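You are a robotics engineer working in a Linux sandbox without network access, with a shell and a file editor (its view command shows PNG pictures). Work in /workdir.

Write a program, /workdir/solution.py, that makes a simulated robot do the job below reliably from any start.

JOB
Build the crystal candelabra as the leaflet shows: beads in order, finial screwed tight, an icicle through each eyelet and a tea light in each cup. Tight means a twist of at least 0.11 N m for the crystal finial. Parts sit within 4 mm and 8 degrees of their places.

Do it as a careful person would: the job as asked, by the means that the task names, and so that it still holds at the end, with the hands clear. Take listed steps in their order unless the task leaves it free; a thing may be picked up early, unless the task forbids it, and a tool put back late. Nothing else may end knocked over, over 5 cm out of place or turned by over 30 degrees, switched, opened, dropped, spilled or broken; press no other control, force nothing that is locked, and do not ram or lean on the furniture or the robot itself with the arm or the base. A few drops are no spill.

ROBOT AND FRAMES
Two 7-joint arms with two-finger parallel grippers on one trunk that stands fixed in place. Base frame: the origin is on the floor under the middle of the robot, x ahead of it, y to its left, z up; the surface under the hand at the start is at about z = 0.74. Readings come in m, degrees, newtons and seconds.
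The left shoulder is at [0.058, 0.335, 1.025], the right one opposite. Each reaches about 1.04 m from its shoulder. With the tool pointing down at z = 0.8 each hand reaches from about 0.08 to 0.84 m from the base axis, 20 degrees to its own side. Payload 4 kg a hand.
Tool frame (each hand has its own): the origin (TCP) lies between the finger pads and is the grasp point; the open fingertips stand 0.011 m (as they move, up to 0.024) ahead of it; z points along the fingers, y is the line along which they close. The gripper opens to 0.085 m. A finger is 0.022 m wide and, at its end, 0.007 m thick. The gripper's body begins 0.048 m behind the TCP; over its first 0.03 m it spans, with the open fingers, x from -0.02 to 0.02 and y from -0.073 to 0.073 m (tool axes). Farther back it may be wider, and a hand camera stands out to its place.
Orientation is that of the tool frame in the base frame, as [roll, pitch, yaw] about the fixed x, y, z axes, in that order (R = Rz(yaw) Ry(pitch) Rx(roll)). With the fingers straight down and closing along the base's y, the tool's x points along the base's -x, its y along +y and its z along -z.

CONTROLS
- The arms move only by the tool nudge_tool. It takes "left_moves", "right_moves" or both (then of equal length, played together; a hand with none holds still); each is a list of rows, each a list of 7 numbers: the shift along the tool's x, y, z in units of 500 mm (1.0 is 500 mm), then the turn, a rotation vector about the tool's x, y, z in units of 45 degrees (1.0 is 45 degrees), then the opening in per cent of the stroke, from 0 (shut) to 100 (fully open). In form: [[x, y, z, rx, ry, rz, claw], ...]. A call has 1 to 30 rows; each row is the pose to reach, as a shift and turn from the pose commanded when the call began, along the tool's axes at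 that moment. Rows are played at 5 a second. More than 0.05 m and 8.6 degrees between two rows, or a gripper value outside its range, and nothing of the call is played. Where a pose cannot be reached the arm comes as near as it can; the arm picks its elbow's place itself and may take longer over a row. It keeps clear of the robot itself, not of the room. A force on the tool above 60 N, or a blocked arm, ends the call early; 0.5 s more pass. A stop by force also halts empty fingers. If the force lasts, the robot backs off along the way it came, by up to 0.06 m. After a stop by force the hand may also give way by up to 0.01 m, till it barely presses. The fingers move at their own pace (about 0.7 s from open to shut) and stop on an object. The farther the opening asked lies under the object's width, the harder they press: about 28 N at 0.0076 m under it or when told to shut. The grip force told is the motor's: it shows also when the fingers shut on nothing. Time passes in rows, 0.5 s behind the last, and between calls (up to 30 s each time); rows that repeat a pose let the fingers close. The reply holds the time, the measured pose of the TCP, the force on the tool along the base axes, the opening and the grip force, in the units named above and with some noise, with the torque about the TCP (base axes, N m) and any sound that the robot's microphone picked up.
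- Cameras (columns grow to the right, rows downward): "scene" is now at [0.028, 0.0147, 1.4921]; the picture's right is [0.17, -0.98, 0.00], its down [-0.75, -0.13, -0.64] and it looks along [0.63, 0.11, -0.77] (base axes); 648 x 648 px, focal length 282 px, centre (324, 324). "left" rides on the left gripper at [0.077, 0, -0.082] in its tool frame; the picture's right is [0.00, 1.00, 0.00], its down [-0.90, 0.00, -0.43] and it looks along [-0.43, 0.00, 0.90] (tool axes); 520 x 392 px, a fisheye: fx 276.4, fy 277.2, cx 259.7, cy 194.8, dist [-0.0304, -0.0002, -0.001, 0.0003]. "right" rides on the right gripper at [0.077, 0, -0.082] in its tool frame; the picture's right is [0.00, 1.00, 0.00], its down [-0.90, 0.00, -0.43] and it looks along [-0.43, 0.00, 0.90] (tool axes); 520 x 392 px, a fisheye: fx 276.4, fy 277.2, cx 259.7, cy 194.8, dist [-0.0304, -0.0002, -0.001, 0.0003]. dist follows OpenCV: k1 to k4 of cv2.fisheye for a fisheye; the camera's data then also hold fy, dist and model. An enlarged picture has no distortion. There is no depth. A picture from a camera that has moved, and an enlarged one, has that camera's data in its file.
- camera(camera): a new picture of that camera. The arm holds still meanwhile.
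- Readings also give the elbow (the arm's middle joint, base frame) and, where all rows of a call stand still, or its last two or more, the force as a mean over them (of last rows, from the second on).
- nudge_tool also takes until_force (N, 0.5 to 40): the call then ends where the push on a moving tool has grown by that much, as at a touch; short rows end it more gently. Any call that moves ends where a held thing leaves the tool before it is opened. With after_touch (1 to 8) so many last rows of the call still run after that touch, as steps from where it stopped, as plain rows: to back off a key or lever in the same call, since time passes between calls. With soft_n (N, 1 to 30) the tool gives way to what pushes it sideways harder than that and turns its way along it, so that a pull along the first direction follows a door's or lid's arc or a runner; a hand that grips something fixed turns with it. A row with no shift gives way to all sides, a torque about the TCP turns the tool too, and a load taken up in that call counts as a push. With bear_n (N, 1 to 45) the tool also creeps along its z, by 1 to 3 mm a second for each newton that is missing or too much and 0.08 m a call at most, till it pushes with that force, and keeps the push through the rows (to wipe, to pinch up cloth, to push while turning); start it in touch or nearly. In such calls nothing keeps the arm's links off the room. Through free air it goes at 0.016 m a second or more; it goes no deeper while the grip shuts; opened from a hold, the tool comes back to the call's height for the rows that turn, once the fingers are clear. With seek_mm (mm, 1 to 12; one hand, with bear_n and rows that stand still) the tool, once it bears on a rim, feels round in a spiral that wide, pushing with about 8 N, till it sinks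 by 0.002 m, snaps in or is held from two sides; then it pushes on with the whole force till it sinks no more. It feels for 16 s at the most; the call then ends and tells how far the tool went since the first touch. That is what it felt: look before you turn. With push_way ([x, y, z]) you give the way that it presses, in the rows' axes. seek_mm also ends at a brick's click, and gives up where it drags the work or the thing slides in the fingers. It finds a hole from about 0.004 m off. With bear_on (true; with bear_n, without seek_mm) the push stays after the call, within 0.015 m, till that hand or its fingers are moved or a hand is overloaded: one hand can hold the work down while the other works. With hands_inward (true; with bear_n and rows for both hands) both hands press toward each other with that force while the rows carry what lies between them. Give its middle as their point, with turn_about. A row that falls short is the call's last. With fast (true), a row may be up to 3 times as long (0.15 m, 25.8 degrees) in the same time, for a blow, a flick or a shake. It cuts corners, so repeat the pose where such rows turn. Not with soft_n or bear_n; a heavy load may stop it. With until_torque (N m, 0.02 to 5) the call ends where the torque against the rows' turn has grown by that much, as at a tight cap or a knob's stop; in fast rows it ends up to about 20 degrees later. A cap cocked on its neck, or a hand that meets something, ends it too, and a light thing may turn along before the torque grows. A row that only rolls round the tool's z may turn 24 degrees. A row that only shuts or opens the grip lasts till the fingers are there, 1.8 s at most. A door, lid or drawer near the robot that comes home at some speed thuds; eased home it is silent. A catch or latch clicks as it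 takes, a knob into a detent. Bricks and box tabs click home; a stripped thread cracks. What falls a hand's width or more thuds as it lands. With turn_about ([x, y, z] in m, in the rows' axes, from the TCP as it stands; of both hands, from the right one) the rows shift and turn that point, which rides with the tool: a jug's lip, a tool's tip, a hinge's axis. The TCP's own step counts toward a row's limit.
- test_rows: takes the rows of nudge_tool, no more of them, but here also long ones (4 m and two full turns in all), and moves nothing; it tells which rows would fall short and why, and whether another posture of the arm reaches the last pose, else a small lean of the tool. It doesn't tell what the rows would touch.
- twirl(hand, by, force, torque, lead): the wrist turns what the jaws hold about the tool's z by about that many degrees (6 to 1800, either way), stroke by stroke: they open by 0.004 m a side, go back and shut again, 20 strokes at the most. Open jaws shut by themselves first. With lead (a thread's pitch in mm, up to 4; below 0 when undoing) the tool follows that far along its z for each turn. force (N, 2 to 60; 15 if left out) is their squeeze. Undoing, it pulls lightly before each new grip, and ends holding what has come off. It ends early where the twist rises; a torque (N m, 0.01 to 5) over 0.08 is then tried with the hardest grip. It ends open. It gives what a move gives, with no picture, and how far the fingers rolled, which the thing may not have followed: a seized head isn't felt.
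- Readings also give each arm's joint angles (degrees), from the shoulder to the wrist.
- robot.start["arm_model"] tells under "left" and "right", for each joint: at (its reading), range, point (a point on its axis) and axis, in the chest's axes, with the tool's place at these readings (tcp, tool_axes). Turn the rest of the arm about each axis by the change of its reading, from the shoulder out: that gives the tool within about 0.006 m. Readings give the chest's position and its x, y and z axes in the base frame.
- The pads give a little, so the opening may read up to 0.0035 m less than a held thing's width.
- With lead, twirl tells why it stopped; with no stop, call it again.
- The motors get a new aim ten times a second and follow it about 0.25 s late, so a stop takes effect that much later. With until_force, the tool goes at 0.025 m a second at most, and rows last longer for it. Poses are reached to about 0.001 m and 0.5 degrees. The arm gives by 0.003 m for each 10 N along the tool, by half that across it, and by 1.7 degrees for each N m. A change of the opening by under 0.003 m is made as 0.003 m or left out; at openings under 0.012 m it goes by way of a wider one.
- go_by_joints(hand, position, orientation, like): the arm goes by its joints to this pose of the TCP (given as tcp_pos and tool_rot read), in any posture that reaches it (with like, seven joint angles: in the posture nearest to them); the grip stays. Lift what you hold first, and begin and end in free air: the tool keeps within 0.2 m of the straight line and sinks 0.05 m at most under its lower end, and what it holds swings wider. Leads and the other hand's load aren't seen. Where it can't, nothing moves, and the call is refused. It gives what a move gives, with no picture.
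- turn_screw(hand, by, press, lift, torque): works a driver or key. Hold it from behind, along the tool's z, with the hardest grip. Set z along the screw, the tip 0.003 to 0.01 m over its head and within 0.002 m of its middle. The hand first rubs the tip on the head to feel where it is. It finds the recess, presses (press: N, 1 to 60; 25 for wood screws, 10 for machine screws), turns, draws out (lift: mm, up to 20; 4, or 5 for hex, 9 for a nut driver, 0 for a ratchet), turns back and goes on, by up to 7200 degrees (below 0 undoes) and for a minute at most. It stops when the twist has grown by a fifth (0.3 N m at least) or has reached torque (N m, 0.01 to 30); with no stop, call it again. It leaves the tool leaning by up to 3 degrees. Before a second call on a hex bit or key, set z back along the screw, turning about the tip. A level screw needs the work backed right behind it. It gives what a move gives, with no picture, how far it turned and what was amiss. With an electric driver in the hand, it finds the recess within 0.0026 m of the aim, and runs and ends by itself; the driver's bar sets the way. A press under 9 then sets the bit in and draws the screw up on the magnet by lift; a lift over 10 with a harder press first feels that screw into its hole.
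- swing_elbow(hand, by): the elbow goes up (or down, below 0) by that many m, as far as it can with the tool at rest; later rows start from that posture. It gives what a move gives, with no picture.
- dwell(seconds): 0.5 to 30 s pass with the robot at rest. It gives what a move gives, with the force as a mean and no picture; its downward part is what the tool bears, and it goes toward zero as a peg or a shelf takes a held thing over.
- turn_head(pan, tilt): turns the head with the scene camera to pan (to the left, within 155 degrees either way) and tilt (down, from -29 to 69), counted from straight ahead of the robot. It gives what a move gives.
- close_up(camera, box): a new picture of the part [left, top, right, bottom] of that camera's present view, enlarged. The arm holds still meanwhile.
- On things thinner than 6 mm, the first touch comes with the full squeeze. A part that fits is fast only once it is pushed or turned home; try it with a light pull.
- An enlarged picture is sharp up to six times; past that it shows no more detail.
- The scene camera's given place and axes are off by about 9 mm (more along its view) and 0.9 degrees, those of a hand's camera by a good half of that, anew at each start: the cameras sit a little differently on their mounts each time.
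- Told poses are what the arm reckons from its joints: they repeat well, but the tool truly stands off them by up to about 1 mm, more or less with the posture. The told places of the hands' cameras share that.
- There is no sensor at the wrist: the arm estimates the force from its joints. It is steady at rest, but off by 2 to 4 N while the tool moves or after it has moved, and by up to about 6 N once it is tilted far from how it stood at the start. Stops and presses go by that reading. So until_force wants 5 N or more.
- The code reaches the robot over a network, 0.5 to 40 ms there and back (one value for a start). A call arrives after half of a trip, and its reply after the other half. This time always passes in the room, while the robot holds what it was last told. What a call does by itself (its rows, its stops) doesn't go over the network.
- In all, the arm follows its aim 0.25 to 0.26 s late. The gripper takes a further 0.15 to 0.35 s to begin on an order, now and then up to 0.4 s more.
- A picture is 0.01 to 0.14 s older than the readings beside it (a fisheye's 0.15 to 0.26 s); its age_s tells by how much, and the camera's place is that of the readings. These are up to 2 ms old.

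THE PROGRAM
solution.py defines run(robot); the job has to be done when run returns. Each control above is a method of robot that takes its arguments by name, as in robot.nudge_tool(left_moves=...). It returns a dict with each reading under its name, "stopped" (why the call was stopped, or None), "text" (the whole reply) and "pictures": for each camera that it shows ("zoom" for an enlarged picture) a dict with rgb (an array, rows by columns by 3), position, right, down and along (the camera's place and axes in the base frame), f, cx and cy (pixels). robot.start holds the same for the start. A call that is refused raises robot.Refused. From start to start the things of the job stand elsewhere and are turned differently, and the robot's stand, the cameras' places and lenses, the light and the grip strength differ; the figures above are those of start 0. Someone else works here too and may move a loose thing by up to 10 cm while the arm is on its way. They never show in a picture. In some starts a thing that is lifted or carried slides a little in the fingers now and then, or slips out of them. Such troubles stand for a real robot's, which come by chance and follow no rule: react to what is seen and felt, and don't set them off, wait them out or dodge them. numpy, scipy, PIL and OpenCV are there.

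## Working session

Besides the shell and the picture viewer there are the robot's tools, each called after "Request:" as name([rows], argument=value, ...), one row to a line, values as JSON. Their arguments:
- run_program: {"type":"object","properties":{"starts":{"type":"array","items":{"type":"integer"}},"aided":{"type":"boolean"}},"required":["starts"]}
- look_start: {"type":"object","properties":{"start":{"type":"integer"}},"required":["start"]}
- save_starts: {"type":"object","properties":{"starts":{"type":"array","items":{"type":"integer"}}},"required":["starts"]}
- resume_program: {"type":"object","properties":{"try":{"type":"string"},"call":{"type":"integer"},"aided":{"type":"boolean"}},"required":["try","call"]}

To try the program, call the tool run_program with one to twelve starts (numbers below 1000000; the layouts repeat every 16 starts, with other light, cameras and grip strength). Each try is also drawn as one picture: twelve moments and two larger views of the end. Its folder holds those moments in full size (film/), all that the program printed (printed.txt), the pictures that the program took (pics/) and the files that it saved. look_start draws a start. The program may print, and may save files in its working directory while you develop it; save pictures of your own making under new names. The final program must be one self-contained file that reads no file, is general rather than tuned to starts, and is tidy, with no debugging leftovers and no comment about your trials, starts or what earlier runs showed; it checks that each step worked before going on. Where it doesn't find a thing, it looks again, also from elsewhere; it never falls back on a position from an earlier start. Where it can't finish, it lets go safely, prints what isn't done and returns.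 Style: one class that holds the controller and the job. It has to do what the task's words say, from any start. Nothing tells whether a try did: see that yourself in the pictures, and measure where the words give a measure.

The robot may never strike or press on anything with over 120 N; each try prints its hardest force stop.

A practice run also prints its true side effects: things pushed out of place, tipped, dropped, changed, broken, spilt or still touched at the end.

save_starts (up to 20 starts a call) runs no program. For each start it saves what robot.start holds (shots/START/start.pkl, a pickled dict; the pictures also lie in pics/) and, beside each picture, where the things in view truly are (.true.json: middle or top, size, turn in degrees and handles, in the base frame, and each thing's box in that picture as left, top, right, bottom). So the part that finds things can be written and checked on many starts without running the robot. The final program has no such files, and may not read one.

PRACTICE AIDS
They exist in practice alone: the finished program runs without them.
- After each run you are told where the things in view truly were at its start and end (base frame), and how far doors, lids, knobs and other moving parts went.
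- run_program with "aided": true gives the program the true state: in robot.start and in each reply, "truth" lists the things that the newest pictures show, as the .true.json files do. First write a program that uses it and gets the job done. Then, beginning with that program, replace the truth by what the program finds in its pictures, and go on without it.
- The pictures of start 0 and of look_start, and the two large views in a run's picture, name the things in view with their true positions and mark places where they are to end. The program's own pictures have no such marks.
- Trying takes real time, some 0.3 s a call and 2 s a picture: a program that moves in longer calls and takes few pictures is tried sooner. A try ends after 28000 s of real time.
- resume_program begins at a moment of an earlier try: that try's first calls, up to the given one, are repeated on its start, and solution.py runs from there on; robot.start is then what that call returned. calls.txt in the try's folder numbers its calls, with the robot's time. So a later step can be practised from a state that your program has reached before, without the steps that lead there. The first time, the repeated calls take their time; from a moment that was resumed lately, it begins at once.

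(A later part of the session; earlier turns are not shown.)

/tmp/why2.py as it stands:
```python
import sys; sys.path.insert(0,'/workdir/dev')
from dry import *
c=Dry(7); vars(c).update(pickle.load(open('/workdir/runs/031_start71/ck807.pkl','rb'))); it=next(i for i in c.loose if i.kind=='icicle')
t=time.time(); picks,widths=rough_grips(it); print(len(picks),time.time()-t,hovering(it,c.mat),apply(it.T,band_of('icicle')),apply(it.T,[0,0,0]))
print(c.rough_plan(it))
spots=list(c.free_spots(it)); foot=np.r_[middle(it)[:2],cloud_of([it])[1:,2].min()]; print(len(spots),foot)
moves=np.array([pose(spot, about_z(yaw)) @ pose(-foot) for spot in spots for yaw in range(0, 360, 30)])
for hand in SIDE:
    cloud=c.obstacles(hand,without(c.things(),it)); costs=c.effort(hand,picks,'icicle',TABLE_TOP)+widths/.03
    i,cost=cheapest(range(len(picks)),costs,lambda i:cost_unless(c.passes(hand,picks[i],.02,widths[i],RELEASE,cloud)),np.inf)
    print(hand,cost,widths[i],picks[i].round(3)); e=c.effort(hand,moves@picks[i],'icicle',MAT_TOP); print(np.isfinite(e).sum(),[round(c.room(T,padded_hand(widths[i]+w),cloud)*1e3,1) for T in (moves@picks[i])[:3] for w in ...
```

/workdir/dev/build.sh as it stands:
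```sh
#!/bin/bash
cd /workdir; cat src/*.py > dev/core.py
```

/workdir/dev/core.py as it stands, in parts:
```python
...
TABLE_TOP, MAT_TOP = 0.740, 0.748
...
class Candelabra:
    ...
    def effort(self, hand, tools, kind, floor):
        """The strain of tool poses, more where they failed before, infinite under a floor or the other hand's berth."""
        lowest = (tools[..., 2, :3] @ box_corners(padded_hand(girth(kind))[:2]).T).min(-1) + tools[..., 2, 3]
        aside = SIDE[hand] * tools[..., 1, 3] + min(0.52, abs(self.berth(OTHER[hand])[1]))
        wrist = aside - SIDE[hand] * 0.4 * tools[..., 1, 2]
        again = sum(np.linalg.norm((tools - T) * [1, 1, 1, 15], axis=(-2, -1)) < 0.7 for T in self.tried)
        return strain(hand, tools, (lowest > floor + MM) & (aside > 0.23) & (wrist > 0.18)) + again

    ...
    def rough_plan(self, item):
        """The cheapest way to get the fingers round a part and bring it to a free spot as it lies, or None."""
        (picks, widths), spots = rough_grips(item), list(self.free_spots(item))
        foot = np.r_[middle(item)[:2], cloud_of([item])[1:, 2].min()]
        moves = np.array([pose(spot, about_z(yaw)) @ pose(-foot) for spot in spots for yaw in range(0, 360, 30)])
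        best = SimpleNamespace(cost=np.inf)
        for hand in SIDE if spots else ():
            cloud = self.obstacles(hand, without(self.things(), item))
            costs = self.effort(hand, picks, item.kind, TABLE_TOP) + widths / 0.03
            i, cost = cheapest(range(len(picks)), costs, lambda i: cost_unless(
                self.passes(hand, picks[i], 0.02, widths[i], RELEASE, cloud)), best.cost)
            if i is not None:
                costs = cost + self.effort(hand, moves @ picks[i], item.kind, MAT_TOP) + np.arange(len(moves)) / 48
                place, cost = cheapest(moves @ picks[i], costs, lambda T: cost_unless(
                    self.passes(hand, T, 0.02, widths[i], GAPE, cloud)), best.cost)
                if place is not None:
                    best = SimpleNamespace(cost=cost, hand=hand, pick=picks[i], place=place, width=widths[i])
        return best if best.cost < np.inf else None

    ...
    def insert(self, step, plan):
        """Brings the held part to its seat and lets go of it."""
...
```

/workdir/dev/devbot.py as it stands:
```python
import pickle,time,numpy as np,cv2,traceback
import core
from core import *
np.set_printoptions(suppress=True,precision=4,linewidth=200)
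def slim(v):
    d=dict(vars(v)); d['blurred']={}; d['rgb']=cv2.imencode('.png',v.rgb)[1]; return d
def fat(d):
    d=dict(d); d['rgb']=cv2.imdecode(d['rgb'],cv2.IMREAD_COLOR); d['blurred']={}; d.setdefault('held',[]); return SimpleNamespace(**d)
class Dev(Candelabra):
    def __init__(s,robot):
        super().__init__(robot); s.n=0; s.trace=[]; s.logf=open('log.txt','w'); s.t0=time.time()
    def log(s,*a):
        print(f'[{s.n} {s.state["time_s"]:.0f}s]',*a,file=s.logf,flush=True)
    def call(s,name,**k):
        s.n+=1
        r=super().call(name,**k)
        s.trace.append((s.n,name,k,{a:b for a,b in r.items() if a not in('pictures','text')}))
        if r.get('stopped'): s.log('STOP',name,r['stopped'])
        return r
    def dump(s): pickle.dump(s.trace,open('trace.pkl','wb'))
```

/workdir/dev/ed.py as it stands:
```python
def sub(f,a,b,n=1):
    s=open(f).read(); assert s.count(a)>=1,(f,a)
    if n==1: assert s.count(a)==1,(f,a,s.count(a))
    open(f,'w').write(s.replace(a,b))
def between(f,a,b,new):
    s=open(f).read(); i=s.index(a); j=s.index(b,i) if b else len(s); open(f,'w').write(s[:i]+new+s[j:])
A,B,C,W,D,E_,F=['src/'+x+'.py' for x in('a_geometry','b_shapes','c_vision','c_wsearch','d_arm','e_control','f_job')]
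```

```bash
cd /workdir; cat src/e_control.py
```

```text
# --------------------------------------------------------------------------- job

# Along the mat: where an elbow would meet the wall, and where the hands wait.
WALL, BERTHS = -0.54, {"left": 0.44, "right": -0.34}
# Survey stations: the camera's place on the mat (away from the robot, toward the hand's
# own side), the way it faces (degrees toward that side) and the tool's lean.
STATIONS = [(-0.10, 0.20, 50, 12), (-0.03, -0.04, 90, 0), (-0.03, 0.13, 90, 0), (-0.03, 0.28, 90, 5),
            (0.11, 0.28, 180, -8), (0.11, 0.08, 200, -12), (-0.03, 0.22, 270, 10)]
ELSEWHERE = [(0, 0, 0, 0), (-0.06, 0.05, 25, 0), (0.05, 0.03, -25, 0)]


def leaflet_steps():
    """The leaflet's order: each part's place on an earlier part, and the height over it at which they first meet."""
    stem = [("foot", 13), ("bead", 39), ("spacer", 67), ("ball", 77), ("spacer", 115), ("crown", 125), ("bead", 143),
            ("finial", 171)]
    rows = ([(kind, BASE, (0, 0, z), 183 - z) for kind, z in stem]
            + [("icicle", CROWN, (*at, -40), 48) for at in EYELETS]
            + [("cup", CROWN, (*at, 2), 13) for at in SOCKETS])
    rows += [("light", number, (0, 0, 25), 10) for number, row in enumerate(rows, 1) if row[0] == "cup"]
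    return [SimpleNamespace(number=number, kind=kind, host=host, T=pose(np.array(at) * MM), entry=entry * MM)
            for number, (kind, host, at, entry) in enumerate(rows, 1)]


BASE, CROWN, FINIAL = 0, 6, 8
STEPS = leaflet_steps()
# The finial's thread: its length and pitch, the twist (N m) at which it is taken as tight,
# and how far the hand pushes down on it so that the base does not turn along.
THREAD, LEAD, TWIST, PRESS = 6 * MM, MM, 0.2, 3 * MM
# A part that stops within SEATED of its seat is in; a plan that costs over AWKWARD is worth a change of grip.
SEATED, AWKWARD = 4.5 * MM, 7
PATIENCE = 16


class Candelabra:
    """The controller of the two arms and the job that it does with them."""

    def __init__(self, robot):
        self.robot = robot
        self.state = dict(robot.start)
        self.lens = dict(robot.start["pictures"])
        self.opening = {hand: STROKE for hand in SIDE}
        self.mount = {}
        self.parked = set()
        self.held = None
        self.mat = None
        self.scenery, self.built, self.loose, self.refuted = [], {}, [], []
        self.surveys = 0
        self.offered = {}
        self.tried, self.failures = [], Counter()
        self.screwed, self.tight, self.inspected = 0, False, False

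    # ---- controls

    def call(self, name, **arguments):
        reply = getattr(self.robot, name)(**arguments)
        self.state.update(reply)
        return reply

    def tool(self, hand):
        R = Rotation.from_euler("xyz", self.state[hand + "_tool_rot"], degrees=True).as_matrix()
        return pose(self.state[hand + "_tcp_pos"], R)

    def width(self, hand):
        return round(float(np.clip(self.state[hand + "_grip_width"], 0, STROKE)), 3)

    def still_held(self):
        hand = self.held.hand
        return self.state[hand + "_gripper_force"] > 3 and self.width(hand) > self.held.width - 4.5 * MM

    def play(self, hand, poses, **options):
        """Runs the hand through poses; tells why it stopped early, if it did."""
        while poses:
            part, poses = poses[:28], poses[28:]
            if self.safe_count(hand, part, 0.04) < len(part):
                self.call("swing_elbow", hand=hand, by=0.2)
                if self.safe_count(hand, part, 0.025) < len(part):
                    raise Trouble(f"the {hand} elbow has no room")
            rows = [[*(row[:3, 3] / 0.5).tolist(), *(np.degrees(turn_vector(row[:3, :3])) / 45).tolist(),
                     100 * self.opening[hand] / STROKE] for row in inverse(self.tool(hand)) @ part]
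            stopped = self.call("nudge_tool", **{hand + "_moves": rows}, **options)["stopped"]
            if self.held is not None and not self.still_held():
                raise Trouble(f"the {self.held.kind} slipped out", 1)
            if stopped:
                return stopped
            if poses and not self.is_at(hand, part[-1], 8 * MM, 1.4):
                return "fell short"
        return None

    def is_at(self, hand, T, distance, degrees):
        off = inverse(T) @ self.tool(hand)
        return np.linalg.norm(off[:3, 3]) < distance and np.degrees(np.linalg.norm(turn_vector(off[:3, :3]))) < degrees

    def move(self, hand, goal, row=0.02, **options):
        """A straight move that has to arrive."""
        stopped = self.play(hand, glide(self.tool(hand), goal, row) + [goal] * 2, **options)
        if stopped or not self.is_at(hand, goal, 4 * MM, 2):
            raise Trouble(f"the {hand} hand did not arrive ({stopped})")

    def roll(self, hand, degrees, push):
        """Pushes the hand on along its fingers and then rolls it about them."""
        turns = [0, *np.linspace(0, degrees, max(3, abs(degrees) // 15) + 1), degrees]
        rows = [[0, 0, push / 0.5, 0, 0, float(part) / 45, 100 * self.opening[hand] / STROKE] for part in turns]
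        if stopped := self.call("nudge_tool", **{hand + "_moves": rows})["stopped"]:
            raise Trouble(f"the {hand} hand did not turn ({stopped})")

    def set_opening(self, hand, width):
        self.opening[hand] = float(np.clip(width, 0, STROKE))
        self.play(hand, [self.tool(hand)] * 3)

    # ---- room to move

    def parts(self):
        return list(self.built.values())

    def things(self):
        return self.scenery + self.parts() + self.loose

    def wall_gap(self, points):
        return apply(inverse(self.mat), points)[..., 1] - WALL

    def safe_count(self, hand, path, gap, bend=-np.inf):
        """How many poses of a path the hand can take before its elbow nears the wall or its wrist straightens."""
        joints = self.state[hand + "_joint angles"]
        elbows, bends = arm_track(self.state["arm_model"][hand], joints, [self.tool(hand), *path])
        gaps = self.wall_gap(elbows)
        safe = (gaps > min(gap, gaps[0] - 3 * MM)) & (bends > min(bend, bends[0] - 1))
        return int(np.argmin([*safe[1:], False]))

    def berth(self, hand):
        return np.array([shoulder(hand)[0] + 0.42, apply(self.mat, [0, BERTHS[hand], 0])[1], 1.05])

    def obstacles(self, hand, things=None):
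        """Points on the things and round the berth of the other hand."""
        other = self.berth(OTHER[hand])
        return np.vstack([cloud_of(self.things() if things is None else things),
                          box_surface(other - [0.11, 0.11, 0.03], other + [0.11, 0.11, 0.4], 0.025)], dtype=np.float32)

    def body(self, hand):
        """The hand with what it holds, as boxes in the tool frame."""
        boxes = hand_boxes(max(self.width(hand), round(self.opening[hand], 3)))
        if self.held is None or self.held.hand != hand:
            return boxes
        cloud = apply(self.held.grip, shape(self.held.kind).cloud)
        slices = np.array_split(cloud[np.argsort(cloud[:, 0])], 8)
        return np.concatenate([boxes, [[points.min(0) - [MM, 0, 0], points.max(0) + [MM, 0, 0]] for points in slices]])

    def room(self, T, boxes, cloud, enough=0.04):
        """The least gap between boxes on the tool and the things, the table or the wall."""
        corners = apply(T, box_corners(boxes))
        floor = (corners[:, 2] - floor_under(corners, self.mat)).min()
        return min(floor, self.wall_gap(corners).min() - 0.01, gap_to(T, boxes, cloud, enough))

    def wrist_follows(self, hand, path):
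        """Whether the last joint stays in its range along a path from where the hand is."""
        joint = np.unwrap(posture(hand, np.array([self.tool(hand), *path])).joints[6], period=360)
        joint += 360 * round((self.state[hand + "_joint angles"][6] - joint[0]) / 360)
        return abs(joint[-1]) < 168 and np.abs(joint).max() < max(168, abs(joint[0]) + 8)

    def raised(self, hand, T, height):
        """A pose above T, drawn to or from the shoulder as far as the arm needs."""
        above = shifted(T, UP * max(0.0, height - T[2, 3]))
        inward = unit((shoulder(hand) - T[:3, 3]) * [1, 1, 0])
        options = np.array([shifted(above, inward * d) for d in either_way(0.2, 0.01)])
        return options[np.argmax(np.minimum(ease(hand, options), min(1.0, ease(hand, T))))]

    def route(self, hand, goal, margin=0.02):
        """The lowest clear path to a pose that the arm can follow."""
        start, boxes, cloud = self.tool(hand), self.body(hand), self.obstacles(hand)
        ends = [(T[:3, 3], self.room(T, boxes, cloud)) for T in (start, goal)]
        limit = min(0.0, *ease(hand, np.array([start, goal]), np.inf)) - 3
        shortest = wrap(tilt_and_yaw(goal[:3, :3])[1] - tilt_and_yaw(start[:3, :3])[1])
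        best, backs = (-0.7 * margin, None), [(0, 0), (0.07, 0.07), (0, 0.07), (0.07, 0)]
        for back, height, level in product(backs, [0, *np.arange(0.84, 1.13, 0.04)], (False, True)):
            if 0 < height < min(start[2, 3], goal[2, 3]):
                continue
            outer = [T @ pose(-UP * by) for T, by in zip((start, goal), back)]
            tops = [pose(T[:3, 3], tool_turn(tilt_and_yaw(T[:3, :3])[1])) if level else T for T in outer]
            corners = [start, outer[0], *(self.raised(hand, T, height) for T in tops), outer[1], goal]
            for wind in (shortest, shortest - 360 * np.sign(shortest)):
                legs = [(a, b, wind if i == 2 else None) for i, (a, b) in enumerate(zip(corners, corners[1:]))
                        if i == 2 or not np.allclose(a, b)]
                fine = [T for a, b, w in legs for T in glide(a, b, 0.012, w)]
                if ease(hand, np.array(fine), np.inf).min() < limit or not self.wrist_follows(hand, fine):
                    continue
                spare = 0.0
                for T in fine:
                    needed = min(margin, *(gap - MM + 0.1 * np.linalg.norm(T[:3, 3] - p) for p, gap in ends))
                    room = self.room(T, boxes, cloud, margin)
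                    spare = min(spare, room - needed)
                    if spare <= best[0] or room < min(needed - MM, 0.3 * needed):
                        break
                else:
                    best = (spare, [T for a, b, w in legs for T in [*glide(a, b, 0.035, w), b]])
                    if spare > -2 * MM:
                        return best[1]
        if best[1] is None:
            raise Trouble(f"no clear way for the {hand} hand")
        return best[1]

    def travel(self, hand, goal):
        """Takes the hand to a pose round everything that is known, and lets it settle."""
        try:
            path = self.route(hand, goal)
        except Trouble:
            self.park(hand)
            path = self.route(hand, goal)
        self.parked.discard(hand)
        self.go_along(hand, path)

    def go_along(self, hand, path):
        """Runs a path in pieces between which the elbow is kept off the wall."""
        path = path + path[-1:] * 2
        while path:
            self.mind_elbow(hand)
            count = max(1, self.safe_count(hand, path[:24] if len(path) > 27 else path, 0.075, 12))
            part, path = path[:count], path[count:]
            stopped = self.play(hand, part)
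            if stopped or not self.is_at(hand, part[-1], 8 * MM, 3):
                raise Trouble(f"the {hand} hand did not arrive ({stopped})")

    def mind_elbow(self, hand):
        """Brings a strayed elbow back up, away from the wall and to where the wrist is bent."""
        T, elbow, joints = self.tool(hand), hand + "_elbow", hand + "_joint angles"
        wanted = posture(hand, T)
        gap, bend = self.wall_gap(wanted.elbow), min(22, wanted.joints[5] - 6)
        strayed = (np.linalg.norm(self.state[elbow] - wanted.elbow) > 0.08 or self.state[joints][5] < bend
                   or self.wall_gap(self.state[elbow]) < min(0.11, gap - 0.025))
        if (strayed and wanted.ahead > 0.02 and abs(wanted.joints[6] - self.state[joints][6]) < 60
                and abs(wanted.joints[6]) < 170 and self.room(T, self.body(hand), self.obstacles(hand)) > 0.035):
            with suppress(self.robot.Refused):
                self.call("go_by_joints", hand=hand, position=self.state[hand + "_tcp_pos"],
                          orientation=self.state[hand + "_tool_rot"], like=[float(joint) for joint in wanted.joints])
        if self.wall_gap(self.state[elbow]) < min(0.1, gap - 0.07) or 0 < self.state[joints][5] < bend:
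            self.call("swing_elbow", hand=hand, by=0.2)

    def park(self, hand):
        """Takes a hand out of the other's way."""
        if hand not in self.parked:
            options = np.array([pose(self.berth(hand), tool_turn(azimuth)) for azimuth in range(0, 360, 15)])
            joint = np.clip(self.state[hand + "_joint angles"][6], -110, 110)
            goal = options[np.argmin(np.abs(posture(hand, options).joints[6] - joint))]
            self.go_along(hand, self.route(hand, goal))
            self.parked.add(hand)

    # ---- cameras

    def view_of(self, camera, picture):
        return SimpleNamespace(rgb=picture["rgb"], blurred={}, held=[], f=picture["f"],
                               centre=np.array([picture["cx"], picture["cy"]]) - 0.5,
                               T=told_pose(picture) @ self.mount.get(camera, np.eye(4)),
                               hands=[(self.tool(hand), self.width(hand)) for hand in SIDE])

    def zoom(self, camera, box):
        reply = self.call("close_up", camera=camera, box=[int(round(side)) for side in box])
        return self.view_of(camera, reply["pictures"]["zoom"])

    def eye(self, hand, T):
        return T @ CAMERA @ self.mount.get(hand, np.eye(4))

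    def look(self, hand, point, radius):
        """An enlarged picture of the space within radius of a point."""
        local = apply(inverse(self.eye(hand, self.tool(hand))), point)
        centre = fisheye_pixels(self.lens[hand], local)
        half = np.clip(self.lens[hand]["f"] * radius / np.linalg.norm(local), 44, 180)
        centre = np.clip(centre, half, np.array(self.lens[hand]["rgb"].shape[1::-1]) - half)
        return self.zoom(hand, [*(centre - half), *(centre + half)])

    def in_hand(self, T):
        return [] if self.held is None else [thing(self.held.kind, T @ self.held.grip)]

    def look_twice(self, hand, T, point, radius, hiders):
        """Pictures of a level ring round a point from the two best places near T."""
        probes = np.array([point + radius * about_z(yaw)[:, 0] for yaw in range(0, 360, 30)])
        boxes, cloud, places = self.body(hand), self.obstacles(hand), []
        needed = min(0.012, self.room(T, boxes, cloud) - 2 * MM)
        for shift in product(either_way(0.054, 0.018), either_way(0.054, 0.018), (0, 0.025)):
            V = shifted(T, shift)
            eye = self.eye(hand, V)
            pixels = fisheye_pixels(self.lens[hand], apply(inverse(eye), probes))
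            seen = ((pixels > 25) & (pixels < np.array(self.lens[hand]["rgb"].shape[1::-1]) - 25)).all(1)
            seen &= ~behind_hands(probes, eye[:3, 3], [(V, self.width(hand))], 3 * MM)
            seen &= ~behind_things(probes, eye[:3, 3], hiders + self.in_hand(V))
            if ease(hand, V) > -1:
                places.append((seen.mean() - 2 * np.linalg.norm(shift), V, eye[:3, 3] - point))
        chosen = []
        for _ in range(2):
            places.sort(key=lambda place: -place[0] - sum(min(angle(place[2], way), 16) / 25 for *_, way in chosen))
            chosen += islice((place for place in places if self.room(place[1], boxes, cloud) > needed), 1)
        views = []
        for _, V, _ in chosen[::-1]:
            self.travel(hand, V)
            views.append(self.look(hand, point, radius + 0.022))
        return views

    # ---- survey

    def find_mat(self):
        for pan, tilt in [(None, None), (0, 55), (20, 55), (-20, 55), (0, 40)]:
            if pan is not None:
                self.call("turn_head", pan=pan, tilt=tilt)
            self.mat = mat_in(self.view_of("scene", self.call("camera", camera="scene")["pictures"]["scene"]))
            if self.mat is not None:
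                return
        raise Trouble("the mat was not found")

    def station(self, hand, away, aside, azimuth, lean):
        """A tool pose that holds the camera high over a place of the mat, or as near as is easy."""
        side, cloud = SIDE[hand], self.obstacles(hand)
        for change, inward in product(either_way(30, 15), either_way(0.24, 0.02)):
            R = tool_turn(heading(self.mat) + side * azimuth + change, lean)
            T = pose(apply(self.mat, [away - inward, side * aside, 0.39]) - R @ CAMERA[:3, 3], R)
            if (ease(hand, T) > 2 and abs(posture(hand, T).joints[6]) < 145
                    and self.room(T, self.body(hand), cloud) > 0.03):
                return T
        return None

    def scan(self, hand):
        """Pictures of the table from the hand's stations; the first scan also calibrates its camera."""
        self.park(OTHER[hand])
        self.opening[hand] = STROKE
        views, wide, spots = [], [], np.zeros((0, 3))
        for place in np.add(STATIONS, ELSEWHERE[self.surveys % len(ELSEWHERE)]):
            T = self.station(hand, *place)
            if T is None:
                continue
            self.travel(hand, T)
            if hand not in self.mount:
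                wide.append(self.call("camera", camera=hand)["pictures"][hand])
            eye = self.eye(hand, T)
            for column, row in product((140, 260, 380), (65, 185)):
                ray = eye[:3, :3] @ fisheye_rays(self.lens[hand], np.array([[column, row]]))[0]
                spot = apply(inverse(self.mat), eye[:3, 3] + ray * (MAT_TOP - eye[2, 3]) / ray[2])
                if -0.24 < spot[0] < 0.42 and -0.68 < spot[1] < 0.68:
                    views.append(self.zoom(hand, [column - 65, row - 65, column + 65, row + 65]))
        if wide:
            mount, spots = mounting_error(wide)
            if len(spots) < 100:
                raise Trouble(f"the {hand} camera could not be calibrated")
            self.mount[hand] = mount
            for view in views:
                view.T = view.T @ mount
        return views, spots

    def scan_all(self):
        """Both hands' pictures of the table, and the spots in space that calibrating their cameras gave."""
        if self.mat is None:
            self.find_mat()
        views, spots = zip(*(self.scan(hand) for hand in sorted(SIDE, key=self.parked.__contains__)))
        self.surveys += 1
        return sum(views, []), np.vstack(spots)

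    def make_out(self, views, spots):
        """Finds everything on the table anew; a part that was lost near its place may have fallen into it."""
        self.mat = fit(thing("mat", self.mat), views, (), 12 * MM, 1.5 * MM,
                       leeway([0.02, 0.02, 1e-5], [0.001, 0.001, 5])).T
        leaflet = [item for item in self.scenery if item.kind == "leaflet"] or leaflet_in(spots, self.mat, views)
        layers = edge_layers(views, self.mat)
        racks = {item.kind: item for item in search(views, layers, self.mat, RACKS, leaflet, self.scenery)}
        self.scenery = leaflet + list(racks.values())
        bases = [stood_up(guess).T for guess in guesses(layers, self.mat, "base", 0)[:4]]
        known = self.built.setdefault(BASE, thing("base", self.mat))
        self.find_candelabra([known.T, *bases], views)
        if len(racks) < len(RACKS):
            raise Trouble("not found: " + ", ".join(RACKS.keys() - racks))
        for step in self.steps_left():
            if step.number in self.offered and step.host in self.built:
                self.confirm(step)
        wanted = Counter(step.kind for step in self.steps_left())
        earlier, self.loose = self.loose, icicles_in(racks["icicle rack"], views)
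        wanted["icicle"] = max(0, wanted["icicle"] - len(self.loose))
        self.loose += search(views, layers, self.mat, wanted, self.things(), earlier, self.refuted)

    def find_candelabra(self, bases, views):
        """Fits the base from the best of some poses, and then the crown, which has a little play on the rod."""
        self.refit(BASE, [pose([*T[:2, 3], MAT_TOP], T[:3, :3]) for T in bases], views)
        if CROWN in self.built:
            self.refit(CROWN, [self.built[CROWN].T @ pose(R=about_z(yaw)) for yaw in (0, -5, 5)], views)

    def refit(self, number, poses, views):
        part, fits = self.built[number], []
        before = part.T
        for T in poses:
            self.follow(number, squared(T, before))
            fits.append(fit(part, best_views(views, part, 5), without(self.parts(), part), 3 * MM, 0.6 * MM, UPRIGHT))
        best = max(fits, key=lambda found: found.score)
        self.follow(number, best.T if best.score > 0.35 else before)
        if best.score <= 0.35:
            raise Trouble(f"the {part.kind} was not found")

    def follow(self, number, T):
        """Notes that a built part, with all that it carries, is at T."""
        change, carried = T @ inverse(self.built[number].T), {number}
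        for step in STEPS:
            if step.host in carried:
                carried.add(step.number)
        for other in carried & self.built.keys():
            self.built[other].T = change @ self.built[other].T

    def steps_left(self):
        return [step for step in STEPS if step.number not in self.built]

    def missing(self):
        """How many of each kind are still needed and were not found."""
        return Counter(step.kind for step in self.steps_left()) - Counter(item.kind for item in self.loose)
```

```bash
cd /workdir; cat src/d_arm.py; sed -n 1,60p src/a_geometry.py
```

```text
# -------------------------------------------------------------------------- arms

SIDE, OTHER = {"left": 1, "right": -1}, {"left": "right", "right": "left"}
BY_WALL = "right"
DOWN = np.diag([-1.0, 1.0, -1.0])
CAMERA = pose((0.077, 0, -0.082), about_y(-25.5) @ about_z(90))
STROKE = 0.085
CHEST, UPPER_ARM, FOREARM, WRIST = UP * 1.025, 0.4208, 0.3143, 0.3095
CORNERS = np.array(list(product((False, True), repeat=3)))
ELBOW_TO_LEFT = np.radians(8)


def tool_turn(azimuth, lean=0.0):
    """Fingers down with the camera facing this azimuth, then leaned that way."""
    return about_z(azimuth) @ about_y(-lean) @ DOWN


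def tilt_and_yaw(R):
    tilt = swing(-UP, R[:, 2])
    return turn_vector(tilt), heading(tilt.T @ R @ DOWN)


def shoulder(hand):
    return CHEST + [0.06, 0.333 * SIDE[hand], 0]


def posture(hand, tools):
    """Stretch, elbow and joint angles of an arm for tool poses, its elbow up, and how far the wrist stays
    bent if the elbow strays outward: a straight wrist throws the elbow about."""
    side, z, y = SIDE[hand], tools[..., :3, 2], tools[..., :3, 1]
    line = tools[..., :3, 3] - WRIST * z - shoulder(hand)
    stretch, way = np.linalg.norm(line, axis=-1, keepdims=True), unit(line)
    length = np.clip(stretch, 0.12, UPPER_ARM + FOREARM - MM)
    along = (UPPER_ARM ** 2 - FOREARM ** 2 + length ** 2) / (2 * length)
    left = unit(np.cross(UP, way))
    out = np.cos(ELBOW_TO_LEFT) * np.cross(way, left) + np.sin(ELBOW_TO_LEFT) * left
    upper = along * way + np.sqrt(UPPER_ARM ** 2 - along ** 2) * out
    fore = unit(length * way - upper)
    hinge2, hinge4, hinge6 = unit(np.cross(UP, upper)), unit(np.cross(upper, fore)), unit(np.cross(fore, z))

    def between(a, b, axis):
        return np.degrees(np.arctan2((np.cross(a, b) * axis).sum(-1), (a * b).sum(-1)))

    joints = [side * between(hinge2, np.array([0, 1, 0]), UP), between(UP, upper, hinge2),
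              side * between(hinge2, hinge4, unit(upper)), between(upper, fore, hinge4),
              side * between(hinge4, hinge6, fore), between(fore, z, hinge6), side * between(-hinge6, y, z)]
    bend = np.degrees(np.arccos((z * way).sum(-1).clip(-1, 1)) - np.arccos((fore * way).sum(-1)))
    return SimpleNamespace(stretch=stretch[..., 0], elbow=shoulder(hand) + upper, joints=joints,
                           bend=bend + 60 * np.maximum(0, side * (z * left).sum(-1) - 0.2),
                           ahead=(upper * np.cross(left, UP)).sum(-1))


def ease(hand, tools, last_joint=165):
    """How far the arm is from its limits, in degrees or the like; below 0 it is beyond them."""
    arm = posture(hand, tools)
    across = np.linalg.norm((tools[..., :3, 3] - WRIST * tools[..., :3, 2] - shoulder(OTHER[hand]))[..., :2], axis=-1)
    bend = np.minimum(arm.joints[5], arm.bend + 5) if hand == BY_WALL else arm.joints[5]
    return np.min([(0.722 - arm.stretch) * 500, (arm.stretch - 0.26) * 500, (arm.ahead - 0.03) * 200,
                   150 - np.abs(arm.joints[4]), 111 - arm.joints[5], bend - 15,
                   last_joint - np.abs(arm.joints[6]), (across - 0.3) * 200], axis=0)


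def linkage(model, joints):
    """An arm at these joint angles: the pose of its tool, how each joint moves that, and its elbow."""
    T, points, axes = pose(CHEST), [], []
    for point, axis, change in zip(np.array(model["point"]), unit(model["axis"]), np.radians(joints - model["at"])):
        points.append(apply(T, point))
        axes.append(T[:3, :3] @ axis)
        T = T @ turned(np.eye(4), turn(axis * change), point)
    T = T @ pose(model["tcp"], np.transpose(model["tool_axes"]))
    return T, np.c_[np.cross(axes, T[:3, 3] - points), axes].T, points[3]


def arm_track(model, joints, path):
    """The elbow's places and the wrist's bends while an arm follows a path with the least motion of its joints."""
    joints, track = np.array(joints, float), []
    for goal in path:
        for share in 1 / np.array([4, 3, 2, 1, 1]):
            T, motion, elbow = linkage(model, joints)
            miss = np.r_[goal[:3, 3] - T[:3, 3], turn_vector(goal[:3, :3] @ T[:3, :3].T)]
            joints += share * np.degrees(motion.T @ np.linalg.solve(motion @ motion.T + 1e-5 * np.eye(6), miss))
        track.append((elbow, joints[5]))
    return map(np.array, zip(*track))


def glide(start, goal, step=0.04, wind=None):
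    """Poses along a straight line; wind is the turn about the vertical, else the shortest."""
    (tilt0, yaw0), (tilt1, yaw1) = tilt_and_yaw(start[:3, :3]), tilt_and_yaw(goal[:3, :3])
    wind = wrap(yaw1 - yaw0) if wind is None else wind
    shift = goal[:3, 3] - start[:3, 3]
    sweep = np.hypot(wind, np.degrees(np.linalg.norm(tilt1 - tilt0)))
    count = max(1, int(np.ceil(max(np.linalg.norm(shift) / step, sweep / 7))))
    return [pose(start[:3, 3] + s * shift, turn(tilt0 + s * (tilt1 - tilt0)) @ tool_turn(yaw0 + s * wind))
            for s in np.arange(1, count + 1) / count]


def gap_to(T, boxes, cloud, enough=0.04):
    """The least gap between boxes on the tool and a cloud, up to enough; below 0 if a point is inside."""
    local, gap = cv2.transform(cloud[None], inverse(T)[:3]), enough
    local = local[:, cv2.inRange(local, boxes[:, 0].min(0) - gap, boxes[:, 1].max(0) + gap)[0] > 0]
    for low, high in boxes if local.size else ():
        near = cv2.inRange(local, low - gap, high + gap)[0] > 0
        if near.any():
            over = np.maximum(low - local[0, near], local[0, near] - high)
            gap = min(gap, (np.linalg.norm(np.maximum(over, 0), axis=1) + np.minimum(over.max(1), 0)).min())
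    return gap


def box_corners(boxes):
    return np.where(CORNERS, boxes[:, None, 1], boxes[:, None, 0]).reshape(-1, 3)


def strain(hand, tools, usable):
    """What it costs an arm to work at the usable ones of these poses; infinite where it cannot."""
    lean, roll = np.degrees(np.arccos(np.clip(-tools[..., 2, 2], -1, 1))), np.abs(tools[..., 2, 1])
    usable, cost = usable & (lean < 53) & (roll < 0.42), (lean / 40) ** 2 + 3 * roll
    spare = np.minimum(ease(hand, tools[usable]), 158 - np.abs(posture(hand, tools[usable]).joints[6]))
    cost[usable] += np.where(spare > 1, 2 * np.exp(-np.abs(spare) / 12), np.inf)
    return np.where(usable, cost, np.inf)


def eased(hand, T):
    """A pose leaned to or from the shoulder by as little as the arm needs."""
    axis = unit(np.cross(UP, shoulder(hand) - T[:3, 3]))
    options = np.array([turned(T, turn(axis * np.radians(lean)), T[:3, 3]) for lean in either_way(12, 3)])
    return options[np.argmax(np.minimum(ease(hand, options), 3))]


def way_out(hand, T, rise=0.02):
    """From a grip: the pose straight above it, and the one drawn back along the fingers from there."""
    lifted = shifted(T, UP * rise)
    return lifted, eased(hand, lifted @ pose((0, 0, -0.06)))


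# ------------------------------------------------------------------------- grips

# The width between the pads, the band of a part's height that they press on, and how low they may reach.
BANDS = {"foot": (48.5, 0, 7, 1.5), "spacer": (27.6, 1, 9, 1.5), "bead": (32.5, 10.6, 17.4, 6),
         "ball": (42.8, 14.4, 23.6, 10), "crown": (26, 9, 18, 9.7), "finial": (26, 21, 31.5, 16),
         "icicle": (14.4, 49, 59, 49.5), "cup": (45, 22, 35, 20), "light": (37.8, 1, 18, 11.5)}
PITCHES = [0] + [sign * pitch for pitch in (12, 24, 36, 45, 60, 75, 90, 105, 120, 135) for sign in (1, -1)]
# The tilts by way of which an overturned part is set upright.
STAGES = {"foot": (48, 128), "cup": (49, 90), "light": (90,)}
GAPE, NARROW, SQUEEZE, RELEASE = 14 * MM, 8 * MM, 5.5 * MM, 9 * MM


def girth(kind):
    return BANDS[kind][0] * MM


@lru_cache(None)
def padded_hand(width):
    """The hand's boxes with a margin all round, but for the tips of the pads."""
    margin = np.full((len(hand_boxes(width)), 3), 2.5 * MM)
    margin[:2], margin[2:4] = (0, 1.5 * MM, 0), 1.5 * MM
    return hand_boxes(width) + np.stack([-margin, margin], axis=1)


@lru_cache(None)
def grips(kind):
    """Tool poses in a part's frame, with their cost, the length of its axis that they leave free,
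    and how far short of its seat they have to let go of it."""
    width, bottom, top, lowest = np.array(BANDS[kind]) * MM
    tip, boxes, found = fingertip(width), hand_boxes(width), []
    band = np.linspace(bottom, top, 30)[:, None] * UP
    lifts = (0, -3.5, 3) + (-9, -11, -13) * (kind == "icicle")
    for pitch, lift, aside in product(PITCHES, lifts, either_way(10, 2.5)):
        R = about_y(pitch) @ DOWN
        corners = np.array([[-11 * MM, 0, tip], [11 * MM, 0, tip]]) @ R.T
        T = pose([aside * MM - corners[:, 0].mean(), 0, lowest + lift * MM - corners[:, 2].min()], R)
        x, _, z = apply(inverse(T), band).T
        inside = np.clip(np.minimum(11 * MM - np.abs(x), tip - z) / (3 * MM), 0, 1)
        hold = inside.mean() * max(1.0, (top - bottom) / (8 * MM))
        if hold > 0.28 and gap_to(T, boxes[4:], shape(kind).cloud) > 3 * MM:
            enter, leave = cross_box(inverse(T)[:3, 3], R[2], boxes[4:, 0] - 9 * MM, boxes[4:, 1] + 9 * MM)
            off_middle = abs(inside @ x) / inside.sum()
            cost = 2 * max(0.0, 1 - hold) + off_middle / (15 * MM) + abs(pitch) / 90 + abs(lift) / 20
            found.append(SimpleNamespace(T=T, pitch=pitch, lift=lift, cost=cost, short=-lift * MM * (lift < -4),
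                                         free=enter[leave > enter].min(initial=1.0)))
    return found


def band_of(kind):
    return UP * np.mean(BANDS[kind][1:3]) * MM


def rough_grips(item):
    """Tool poses that have a part between the fingers, however it lies, and its width at each."""
    points, found = cloud_of([item])[1:], []
    hearts = [apply(item.T, band_of(item.kind))] + [middle(item)] * (item.kind == "icicle")
    for heart, azimuth, lean, twist in product(hearts, range(0, 360, 12), either_way(48, 12), either_way(30, 30)):
        R = tool_turn(azimuth, lean) @ about_z(twist)
        x, y, _ = ((points - heart) @ R).T
        for aside in either_way(6 * MM, 6 * MM):
            low, high = np.percentile(y[np.abs(x - aside) < 14 * MM], [0, 100])
            width = round(high - low, 3)
            T = pose(heart + R @ [aside, (low + high) / 2, 5 * MM - fingertip(width)], R)
            lift = points[:, 2].min() + 2 * MM - apply(T, box_corners(padded_hand(width + RELEASE)[:2]))[:, 2].min()
            if lift < 6 * MM:
                found.append((shifted(T, UP * max(0.0, lift)), width))
    return map(np.array, zip(*found))


def spins(kind, T, step=15):
    """The poses in which a part is the same as at T."""
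    if kind != "crown":
        T = pose(T[:3, 3], about_z(np.degrees(np.arctan2(T[1, 2], T[0, 2]))) @ about_y(angle(T[:3, 2], UP)))
    return np.array([T @ pose(R=about_z(yaw)) for yaw in range(0, 360, 90 if kind == "crown" else step)])


def upturned(item):
    return item.T @ pose(UP * shape(item.kind).height, about_y(180))


def rise_of(item):
    """How far a part is lifted straight up: an icicle has to leave its rack."""
    return SPIKE + 8 * MM if hangs(item) else 0.02


def centred(kind, grip):
    """A part's pose in the tool frame once the pads have pushed it into their middle."""
    band = apply(grip, band_of(kind))
    grip = turned(grip, swing(grip[:3, 2], grip[:3, 2] * [1, 0, 1]), band)
    return shifted(grip, -band * [0, 1, 0])


def cheapest(options, costs, extra, limit):
    """The option whose cost and extra cost together are the least under a limit, and that sum."""
    best = None
    for i in np.argsort(costs):
        if costs[i] >= limit - 0.05:
            break
        total = costs[i] + extra(options[i])
        if total < limit:
            best, limit = options[i], total
    return best, limit


def cost_unless(possible):
    return 0.0 if possible else np.inf


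class Trouble(Exception):
    """A step did not go as meant; the job looks again and tries anew until a step's troubles weigh too much."""

    def __init__(self, text, weight=2):
        super().__init__(text)
        self.weight = weight
"""Builds the crystal candelabra of the leaflet with two arms and their cameras.

Things are found by fitting their shapes to the edges in pictures.  Each is gripped
in a way that leaves room both where it lies and where it goes, is measured again in
the hand, is lowered under a force limit and is looked at once more in its place.
Poses are 4 x 4 matrices in the base frame; shapes are written in millimetres.
"""
from collections import Counter
from contextlib import suppress
from functools import lru_cache
from itertools import chain, combinations, islice, product
from types import SimpleNamespace

import cv2
import numpy as np
from scipy.optimize import least_squares
from scipy.spatial import cKDTree
from scipy.spatial.transform import Rotation

MM = 0.001
TABLE_TOP, MAT_TOP = 0.740, 0.748
MAT = np.array([0.16, 0.38])
UP = np.array([0.0, 0.0, 1.0])


# ---------------------------------------------------------------------- geometry

def unit(v):
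    v = np.asarray(v, float)
    return v / np.maximum(np.linalg.norm(v, axis=-1, keepdims=True), 1e-12)


def turn(vector):
    return cv2.Rodrigues(np.asarray(vector, float))[0]


def turn_vector(R):
    return Rotation.from_matrix(R).as_rotvec()


def about_y(degrees):
    return turn([0, np.radians(degrees), 0])


def about_z(degrees):
    return turn([0, 0, np.radians(degrees)])


def angle(a, b):
    return np.degrees(np.arccos(np.clip(unit(a) @ unit(b), -1, 1)))


def swing(a, b):
    """The shortest rotation that takes direction a to direction b."""
    axis = np.cross(a, b)
    if np.linalg.norm(axis) < 1e-9:
        axis = np.cross(a, [0.6, 0.8, 0.0])
    return turn(unit(axis) * np.radians(angle(a, b)))
```

```bash
cd /workdir; python - <<'E'
import sys; sys.path.insert(0,'dev')
from ed import *
sub(F,"costs = cost + self.effort(hand, moves @ picks[i], item.kind, MAT_TOP) + np.arange(len(moves)) / 48","costs = cost + self.effort(hand, moves @ picks[i], item.kind, TABLE_TOP) + np.arange(len(moves)) / 48")
E
bash dev/build.sh; python /tmp/why2.py; cat dev/drymap.py; cat dev/dryfall.py | head -50; cat /tmp/short.py
```

```text
2938 0.3600609302520752 0.0 [ 0.4399 -0.0326  0.7557] [0.4795 0.0035 0.7622]
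namespace(cost=np.float64(3.3461122529808254), hand='left', pick=array([[-0.7913,  0.2079,  0.5749,  0.431 ],
       [ 0.1682,  0.9781, -0.1222, -0.0233],
       [-0.5878,  0.    , -0.809 ,  0.7744],
       [ 0.    ,  0.    ,  0.    ,  1.    ]]), place=array([[ 0.1682,  0.9781, -0.1222,  0.6034],
       [ 0.7913, -0.2079, -0.5749,  0.2076],
       [-0.5878,  0.    , -0.809 ,  0.7743],
       [ 0.    ,  0.    ,  0.    ,  1.    ]]), width=np.float64(0.033))
24 [ 0.4562 -0.0178  0.748 ]
left 2.3038625399922057 0.033 [[-0.791  0.208  0.575  0.431]
 [ 0.168  0.978 -0.122 -0.023]
 [-0.588  0.    -0.809  0.774]
 [ 0.     0.     0.     1.   ]]
0 [np.float64(1.1), np.float64(2.0), np.float64(2.6), np.float64(-6.2), np.float64(-6.2), np.float64(-6.2), np.float64(-18.8), np.float64(-18.8), np.float64(-18.8)]
right 2.626268783925429 0.033 [[-0.791  0.208  0.575  0.431]
 [ 0.168  0.978 -0.122 -0.023]
 [-0.588  0.    -0.809  0.774]
 [ 0.     0.     0.     1.   ]]
0 [np.float64(1.1), np.float64(2.0), np.float64(2.6), np.float64(-6.2), np.float64(-6.2), np.float64(-6.2), np.float64(-18.8), np.float64(-18.8), np.float64(-18.8)]
# map of where a fallen part can be recovered: python dev/drymap.py world kind@tilt
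from dry import *
import copy
core.print=lambda *a:None
n=int(sys.argv[1]); kind,t=sys.argv[2].split('@'); t=int(t); c=Dry(n); c.out=[]; c.park('right'); c.park('left'); st=[s for s in STEPS if s.kind==kind][int(os.environ.get('TH',0))]
for s in STEPS[:st.number-1]:
    c.loose=without(c.loose,next(i for i in c.loose if i.kind==s.kind)); c.built[s.number]=thing(s.kind,c.built[s.host].T@s.T)
c.tight=st.number>FINIAL
c.loose=[i for i in c.loose if i.kind!=kind]; rng=np.random.default_rng(0); tree=cKDTree(cloud_of(c.things())); b=apply(inverse(c.mat),c.built[0].T[:3,3]); S=float(os.environ.get('S',.04))
for x in b[0]+np.arange(.12,-.121,-S):
    row=''
    for y in b[1]+np.arange(.16,-.161,-S):
        p=apply(c.mat,[x,y,0]); on=np.abs(apply(inverse(c.built[0].T),p)[:2]).max()<.055; p[2]=floor_under(p,c.mat)+.0125*on; r='#'
        for _ in range(12):
            it=thing(kind,shifted(template(kind,t,int(rng.uniform(0,360)))[0],p))
            if tree.query(cloud_of([it])[1:]+UP*.004*on)[0].min()>.003 and not overlaps(it,without(c.things(),c.built[0]) if on else c.things(),.003):
                d=copy.copy(c)
                for k in('state','built','loose','parked','opening','offered','tried','failures','refuted'): setattr(d,k,copy.deepcopy(getattr(c,k)))
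                d.out=[]; d.loose.append(it)
                try: d.build(st); r=str(len(d.out))+'P'*('PULL' in d.out)+'C'*('CARRY' in d.out)
                except Trouble as e: r='X' if 'reached' in str(e) else 'T'; os.environ.get('V') and print(e,d.out)
                break
        row+=(r+"'"*int(on)).ljust(5)
    print(f'{x:5.2f}',row,flush=True)
# dry run of single steps with the part fallen in odd ways: python dev/dryfall.py world...
from dry import *
import copy
from off import plot
core.print=lambda *a:None
CASES=[('foot',128),('foot',180),('bead',90),('spacer',90),('ball',45),('ball',90),('icicle',86),('icicle',86),('icicle',-86),('cup',67),('cup',90),('cup',180),('light',90),('light',135)]
if os.environ.get('K'): CASES=[c for c in CASES if c[0] in os.environ['K']]
for n in map(int,sys.argv[1:]):
    c=Dry(n); c.out=[]; rng=np.random.default_rng(n); c.park('right'); c.park('left'); done=set(); res=[]
    for st in STEPS:
        if st.kind not in done:
            done.add(st.kind)
            for kind,t in CASES:
                if kind!=st.kind: continue
                d=copy.copy(c)
                for k in('state','built','loose','parked','opening','offered','tried','failures','refuted'): setattr(d,k,copy.deepcopy(getattr(c,k)))
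                d.out=[]; mine=[i for i in d.loose if i.kind==kind]; it=mine[0]; d.loose=[i for i in d.loose if i.kind!=kind]
                for _ in range(200):
                    if t<0:
                        rack=[r for r in d.scenery if r.kind=='icicle rack'][0]; it.T=shifted(template(kind,-t,int(rng.uniform(0,360)))[0],apply(rack.T,[rng.uniform(-.05,.05),0,.056])); break
                    p=(apply(d.built[st.host].T,st.T[:3,3]) if os.environ.get('SEAT') else middle(mine[-1]))*[1,1,0]+[*rng.normal(0,.04,2),0]; on=np.abs(apply(inverse(d.built[0].T),p)[:2]).max()<.05; p[2]=floor_under(p,d.mat)+.0125*on; T=shifted(template(kind,t,int(rng.uniform(0,360)))[0],p)
                    if cKDTree(cloud_of(d.things())).query(cloud_of([thing(kind,shifted(T,UP*.004*on))])[1:])[0].min()>.003 and (on or not overlaps(thing(kind,T),d.things(),.003)): it=thing(kind,T); break
                d.loose.append(it); t0=time.time()
                im=plot(d,kind); im=im[150:520,140:1040]
                try: d.build(st); r='ok'
                except Trouble as e: r='FAIL '+str(e)[-14:]; cv2.putText(im,f'{n} {kind}@{t}',(5,20),0,.7,(0,0,255),2); cv2.imwrite(f'/tmp/fail_{n}_{len(res)}.png',im)
                res.append(f'{kind}@{t} {r} {len(d.out)}'+'P'*d.out.count('PULL')+(f' t{time.time()-t0:.0f}' if time.time()-t0>15 else '')+(' '+str(d.out) if os.environ.get('V') else ''))
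        c.build(st)
        if st.number==FINIAL: c.screw_tight()
    print(n,' | '.join(res),flush=True)
import sys,re
for l in sys.stdin:
    m=re.match(r'(.*? n\d+) (.*)',l)
    if not m: print(l.rstrip()[:200]); continue
    print(m[1], ' | '.join(x for x in m[2].split(' | ') if '>' in x or 'finial' in x or 'PULL' in x or 'TROUBLE' in x or 'NONE' in x))
```

```bash
cd /workdir; (python dev/dry.py 0 1 2 3 4 5 6 7 2>&1 | python /tmp/short.py > /tmp/d1.txt) & (python dev/dry.py 8 9 10 11 12 13 14 15 2>&1 | python /tmp/short.py > /tmp/d2.txt); wait; cat /tmp/d1.txt /tmp/d2.txt; ls runs/031_start71 | head -80; tail -20 runs/031_start71/printed.txt
```

```text
0 cpu 41 robot 932s calls 476 gap 0.084 fixes 8 j24 n23 >spacer:l12(12,12) 4.2 | >finial@89:r90(1,1) 3.0 | >finial@89:r45(44,45) 4.1 | finial:r0 1.6
1 cpu 37 robot 898s calls 452 gap 0.179 fixes 7 j23 n21 >finial@91:r-45(49,45) 8.5 | finial:r0 1.0
2 cpu 37 robot 872s calls 448 gap 0.146 fixes 7 j26 n21 >finial@89:r-45(44,45) 5.0 | finial:r0 1.1
3 cpu 38 robot 953s calls 494 gap 0.076 fixes 210 j17 n24 >foot:r0 2.1 | >finial@92:r-90(2,2) 2.1 | >finial@92:r-45(47,45) 6.0 | finial:r0 2.0 | >light@19:l-24(5,24) 2.5
4 cpu 39 robot 939s calls 479 gap 0.105 fixes 7 j20 n23 >foot:r24(24,24) 3.8 | >finial@87:r75(12,12) 2.3 | >finial@87:r-45(42,45) 4.8 | finial:r0 1.3
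5 cpu 32 robot 876s calls 443 gap 0.140 fixes 5 j30 n21 >finial@87:r45(42,45) 5.6 | finial:r0 2.0
6 cpu 35 robot 856s calls 442 gap 0.089 fixes 104 j26 n21 >finial@88:r-45(45,45) 7.8 | finial:r0 1.1
7 cpu 41 robot 873s calls 454 gap 0.082 fixes 6 j10 n22 >finial@89:r-105(16,16) 2.4 | >finial@89:r-45(46,45) 6.4 | finial:r0 0.9
8 cpu 42 robot 937s calls 472 gap 0.109 fixes 6 j-3 n23 >bead@87:r-45(47,45) 8.1 | >finial@88:r75(13,13) 2.2 | >finial@88:r45(43,45) 5.3 | finial:r0 1.8
9 cpu 35 robot 891s calls 456 gap 0.088 fixes 4 j36 n22 >foot:r12(12,12) 2.9 | >finial@88:r45(43,45) 4.3 | finial:r0 0.9
10 cpu 40 robot 907s calls 462 gap 0.077 fixes 8 j28 n22 >finial@89:r90(1,1) 3.2 | >finial@89:l45(44,45) 4.8 | finial:l0 1.1
11 cpu 43 robot 926s calls 469 gap 0.073 fixes 208 j19 n22 >finial@92:r45(47,45) 5.2 | finial:r0 1.0 | >cup@67:r-60(15,11) 3.2
12 cpu 33 robot 873s calls 446 gap 0.096 fixes 7 j30 n21 >finial@87:r45(44,45) 7.6 | finial:r0 1.1
13 cpu 35 robot 884s calls 456 gap 0.075 fixes 104 j19 n22 >finial@92:r75(17,17) 2.2 | >finial@92:r45(49,45) 7.3 | finial:r0 1.1
14 cpu 37 robot 906s calls 463 gap 0.106 fixes 10 j22 n22 >finial@89:r75(14,14) 2.3 | >finial@89:r-45(44,45) 4.3 | finial:r0 1.0
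15 cpu 38 robot 934s calls 474 gap 0.078 fixes 5 j12 n23 >finial@89:r90(1,1) 2.2 | >finial@89:r-90(1,1) 2.0 | >finial@89:r45(44,45) 5.0 | finial:r0 0.9
calls.txt
ck1127.pkl
ck388.pkl
ck413.pkl
ck440.pkl
ck807.pkl
dropped45.pkl
film
film.png
log.txt
pics
printed.txt
s00.pkl
s00_drop.jpg
s01.pkl
s01_icicle.jpg
s02.pkl
s02_icicle.jpg
s03.pkl
s03_icicle.jpg
s04.pkl
s04_icicle.jpg
s05.pkl
s05_icicle.jpg
scan10.pkl
scan2.pkl
scan3.pkl
scan4.pkl
scan5.pkl
scan6.pkl
scan7.pkl
scan8.pkl
scan9.pkl
solution.py
trace.pkl
built 10 calls 1130
```

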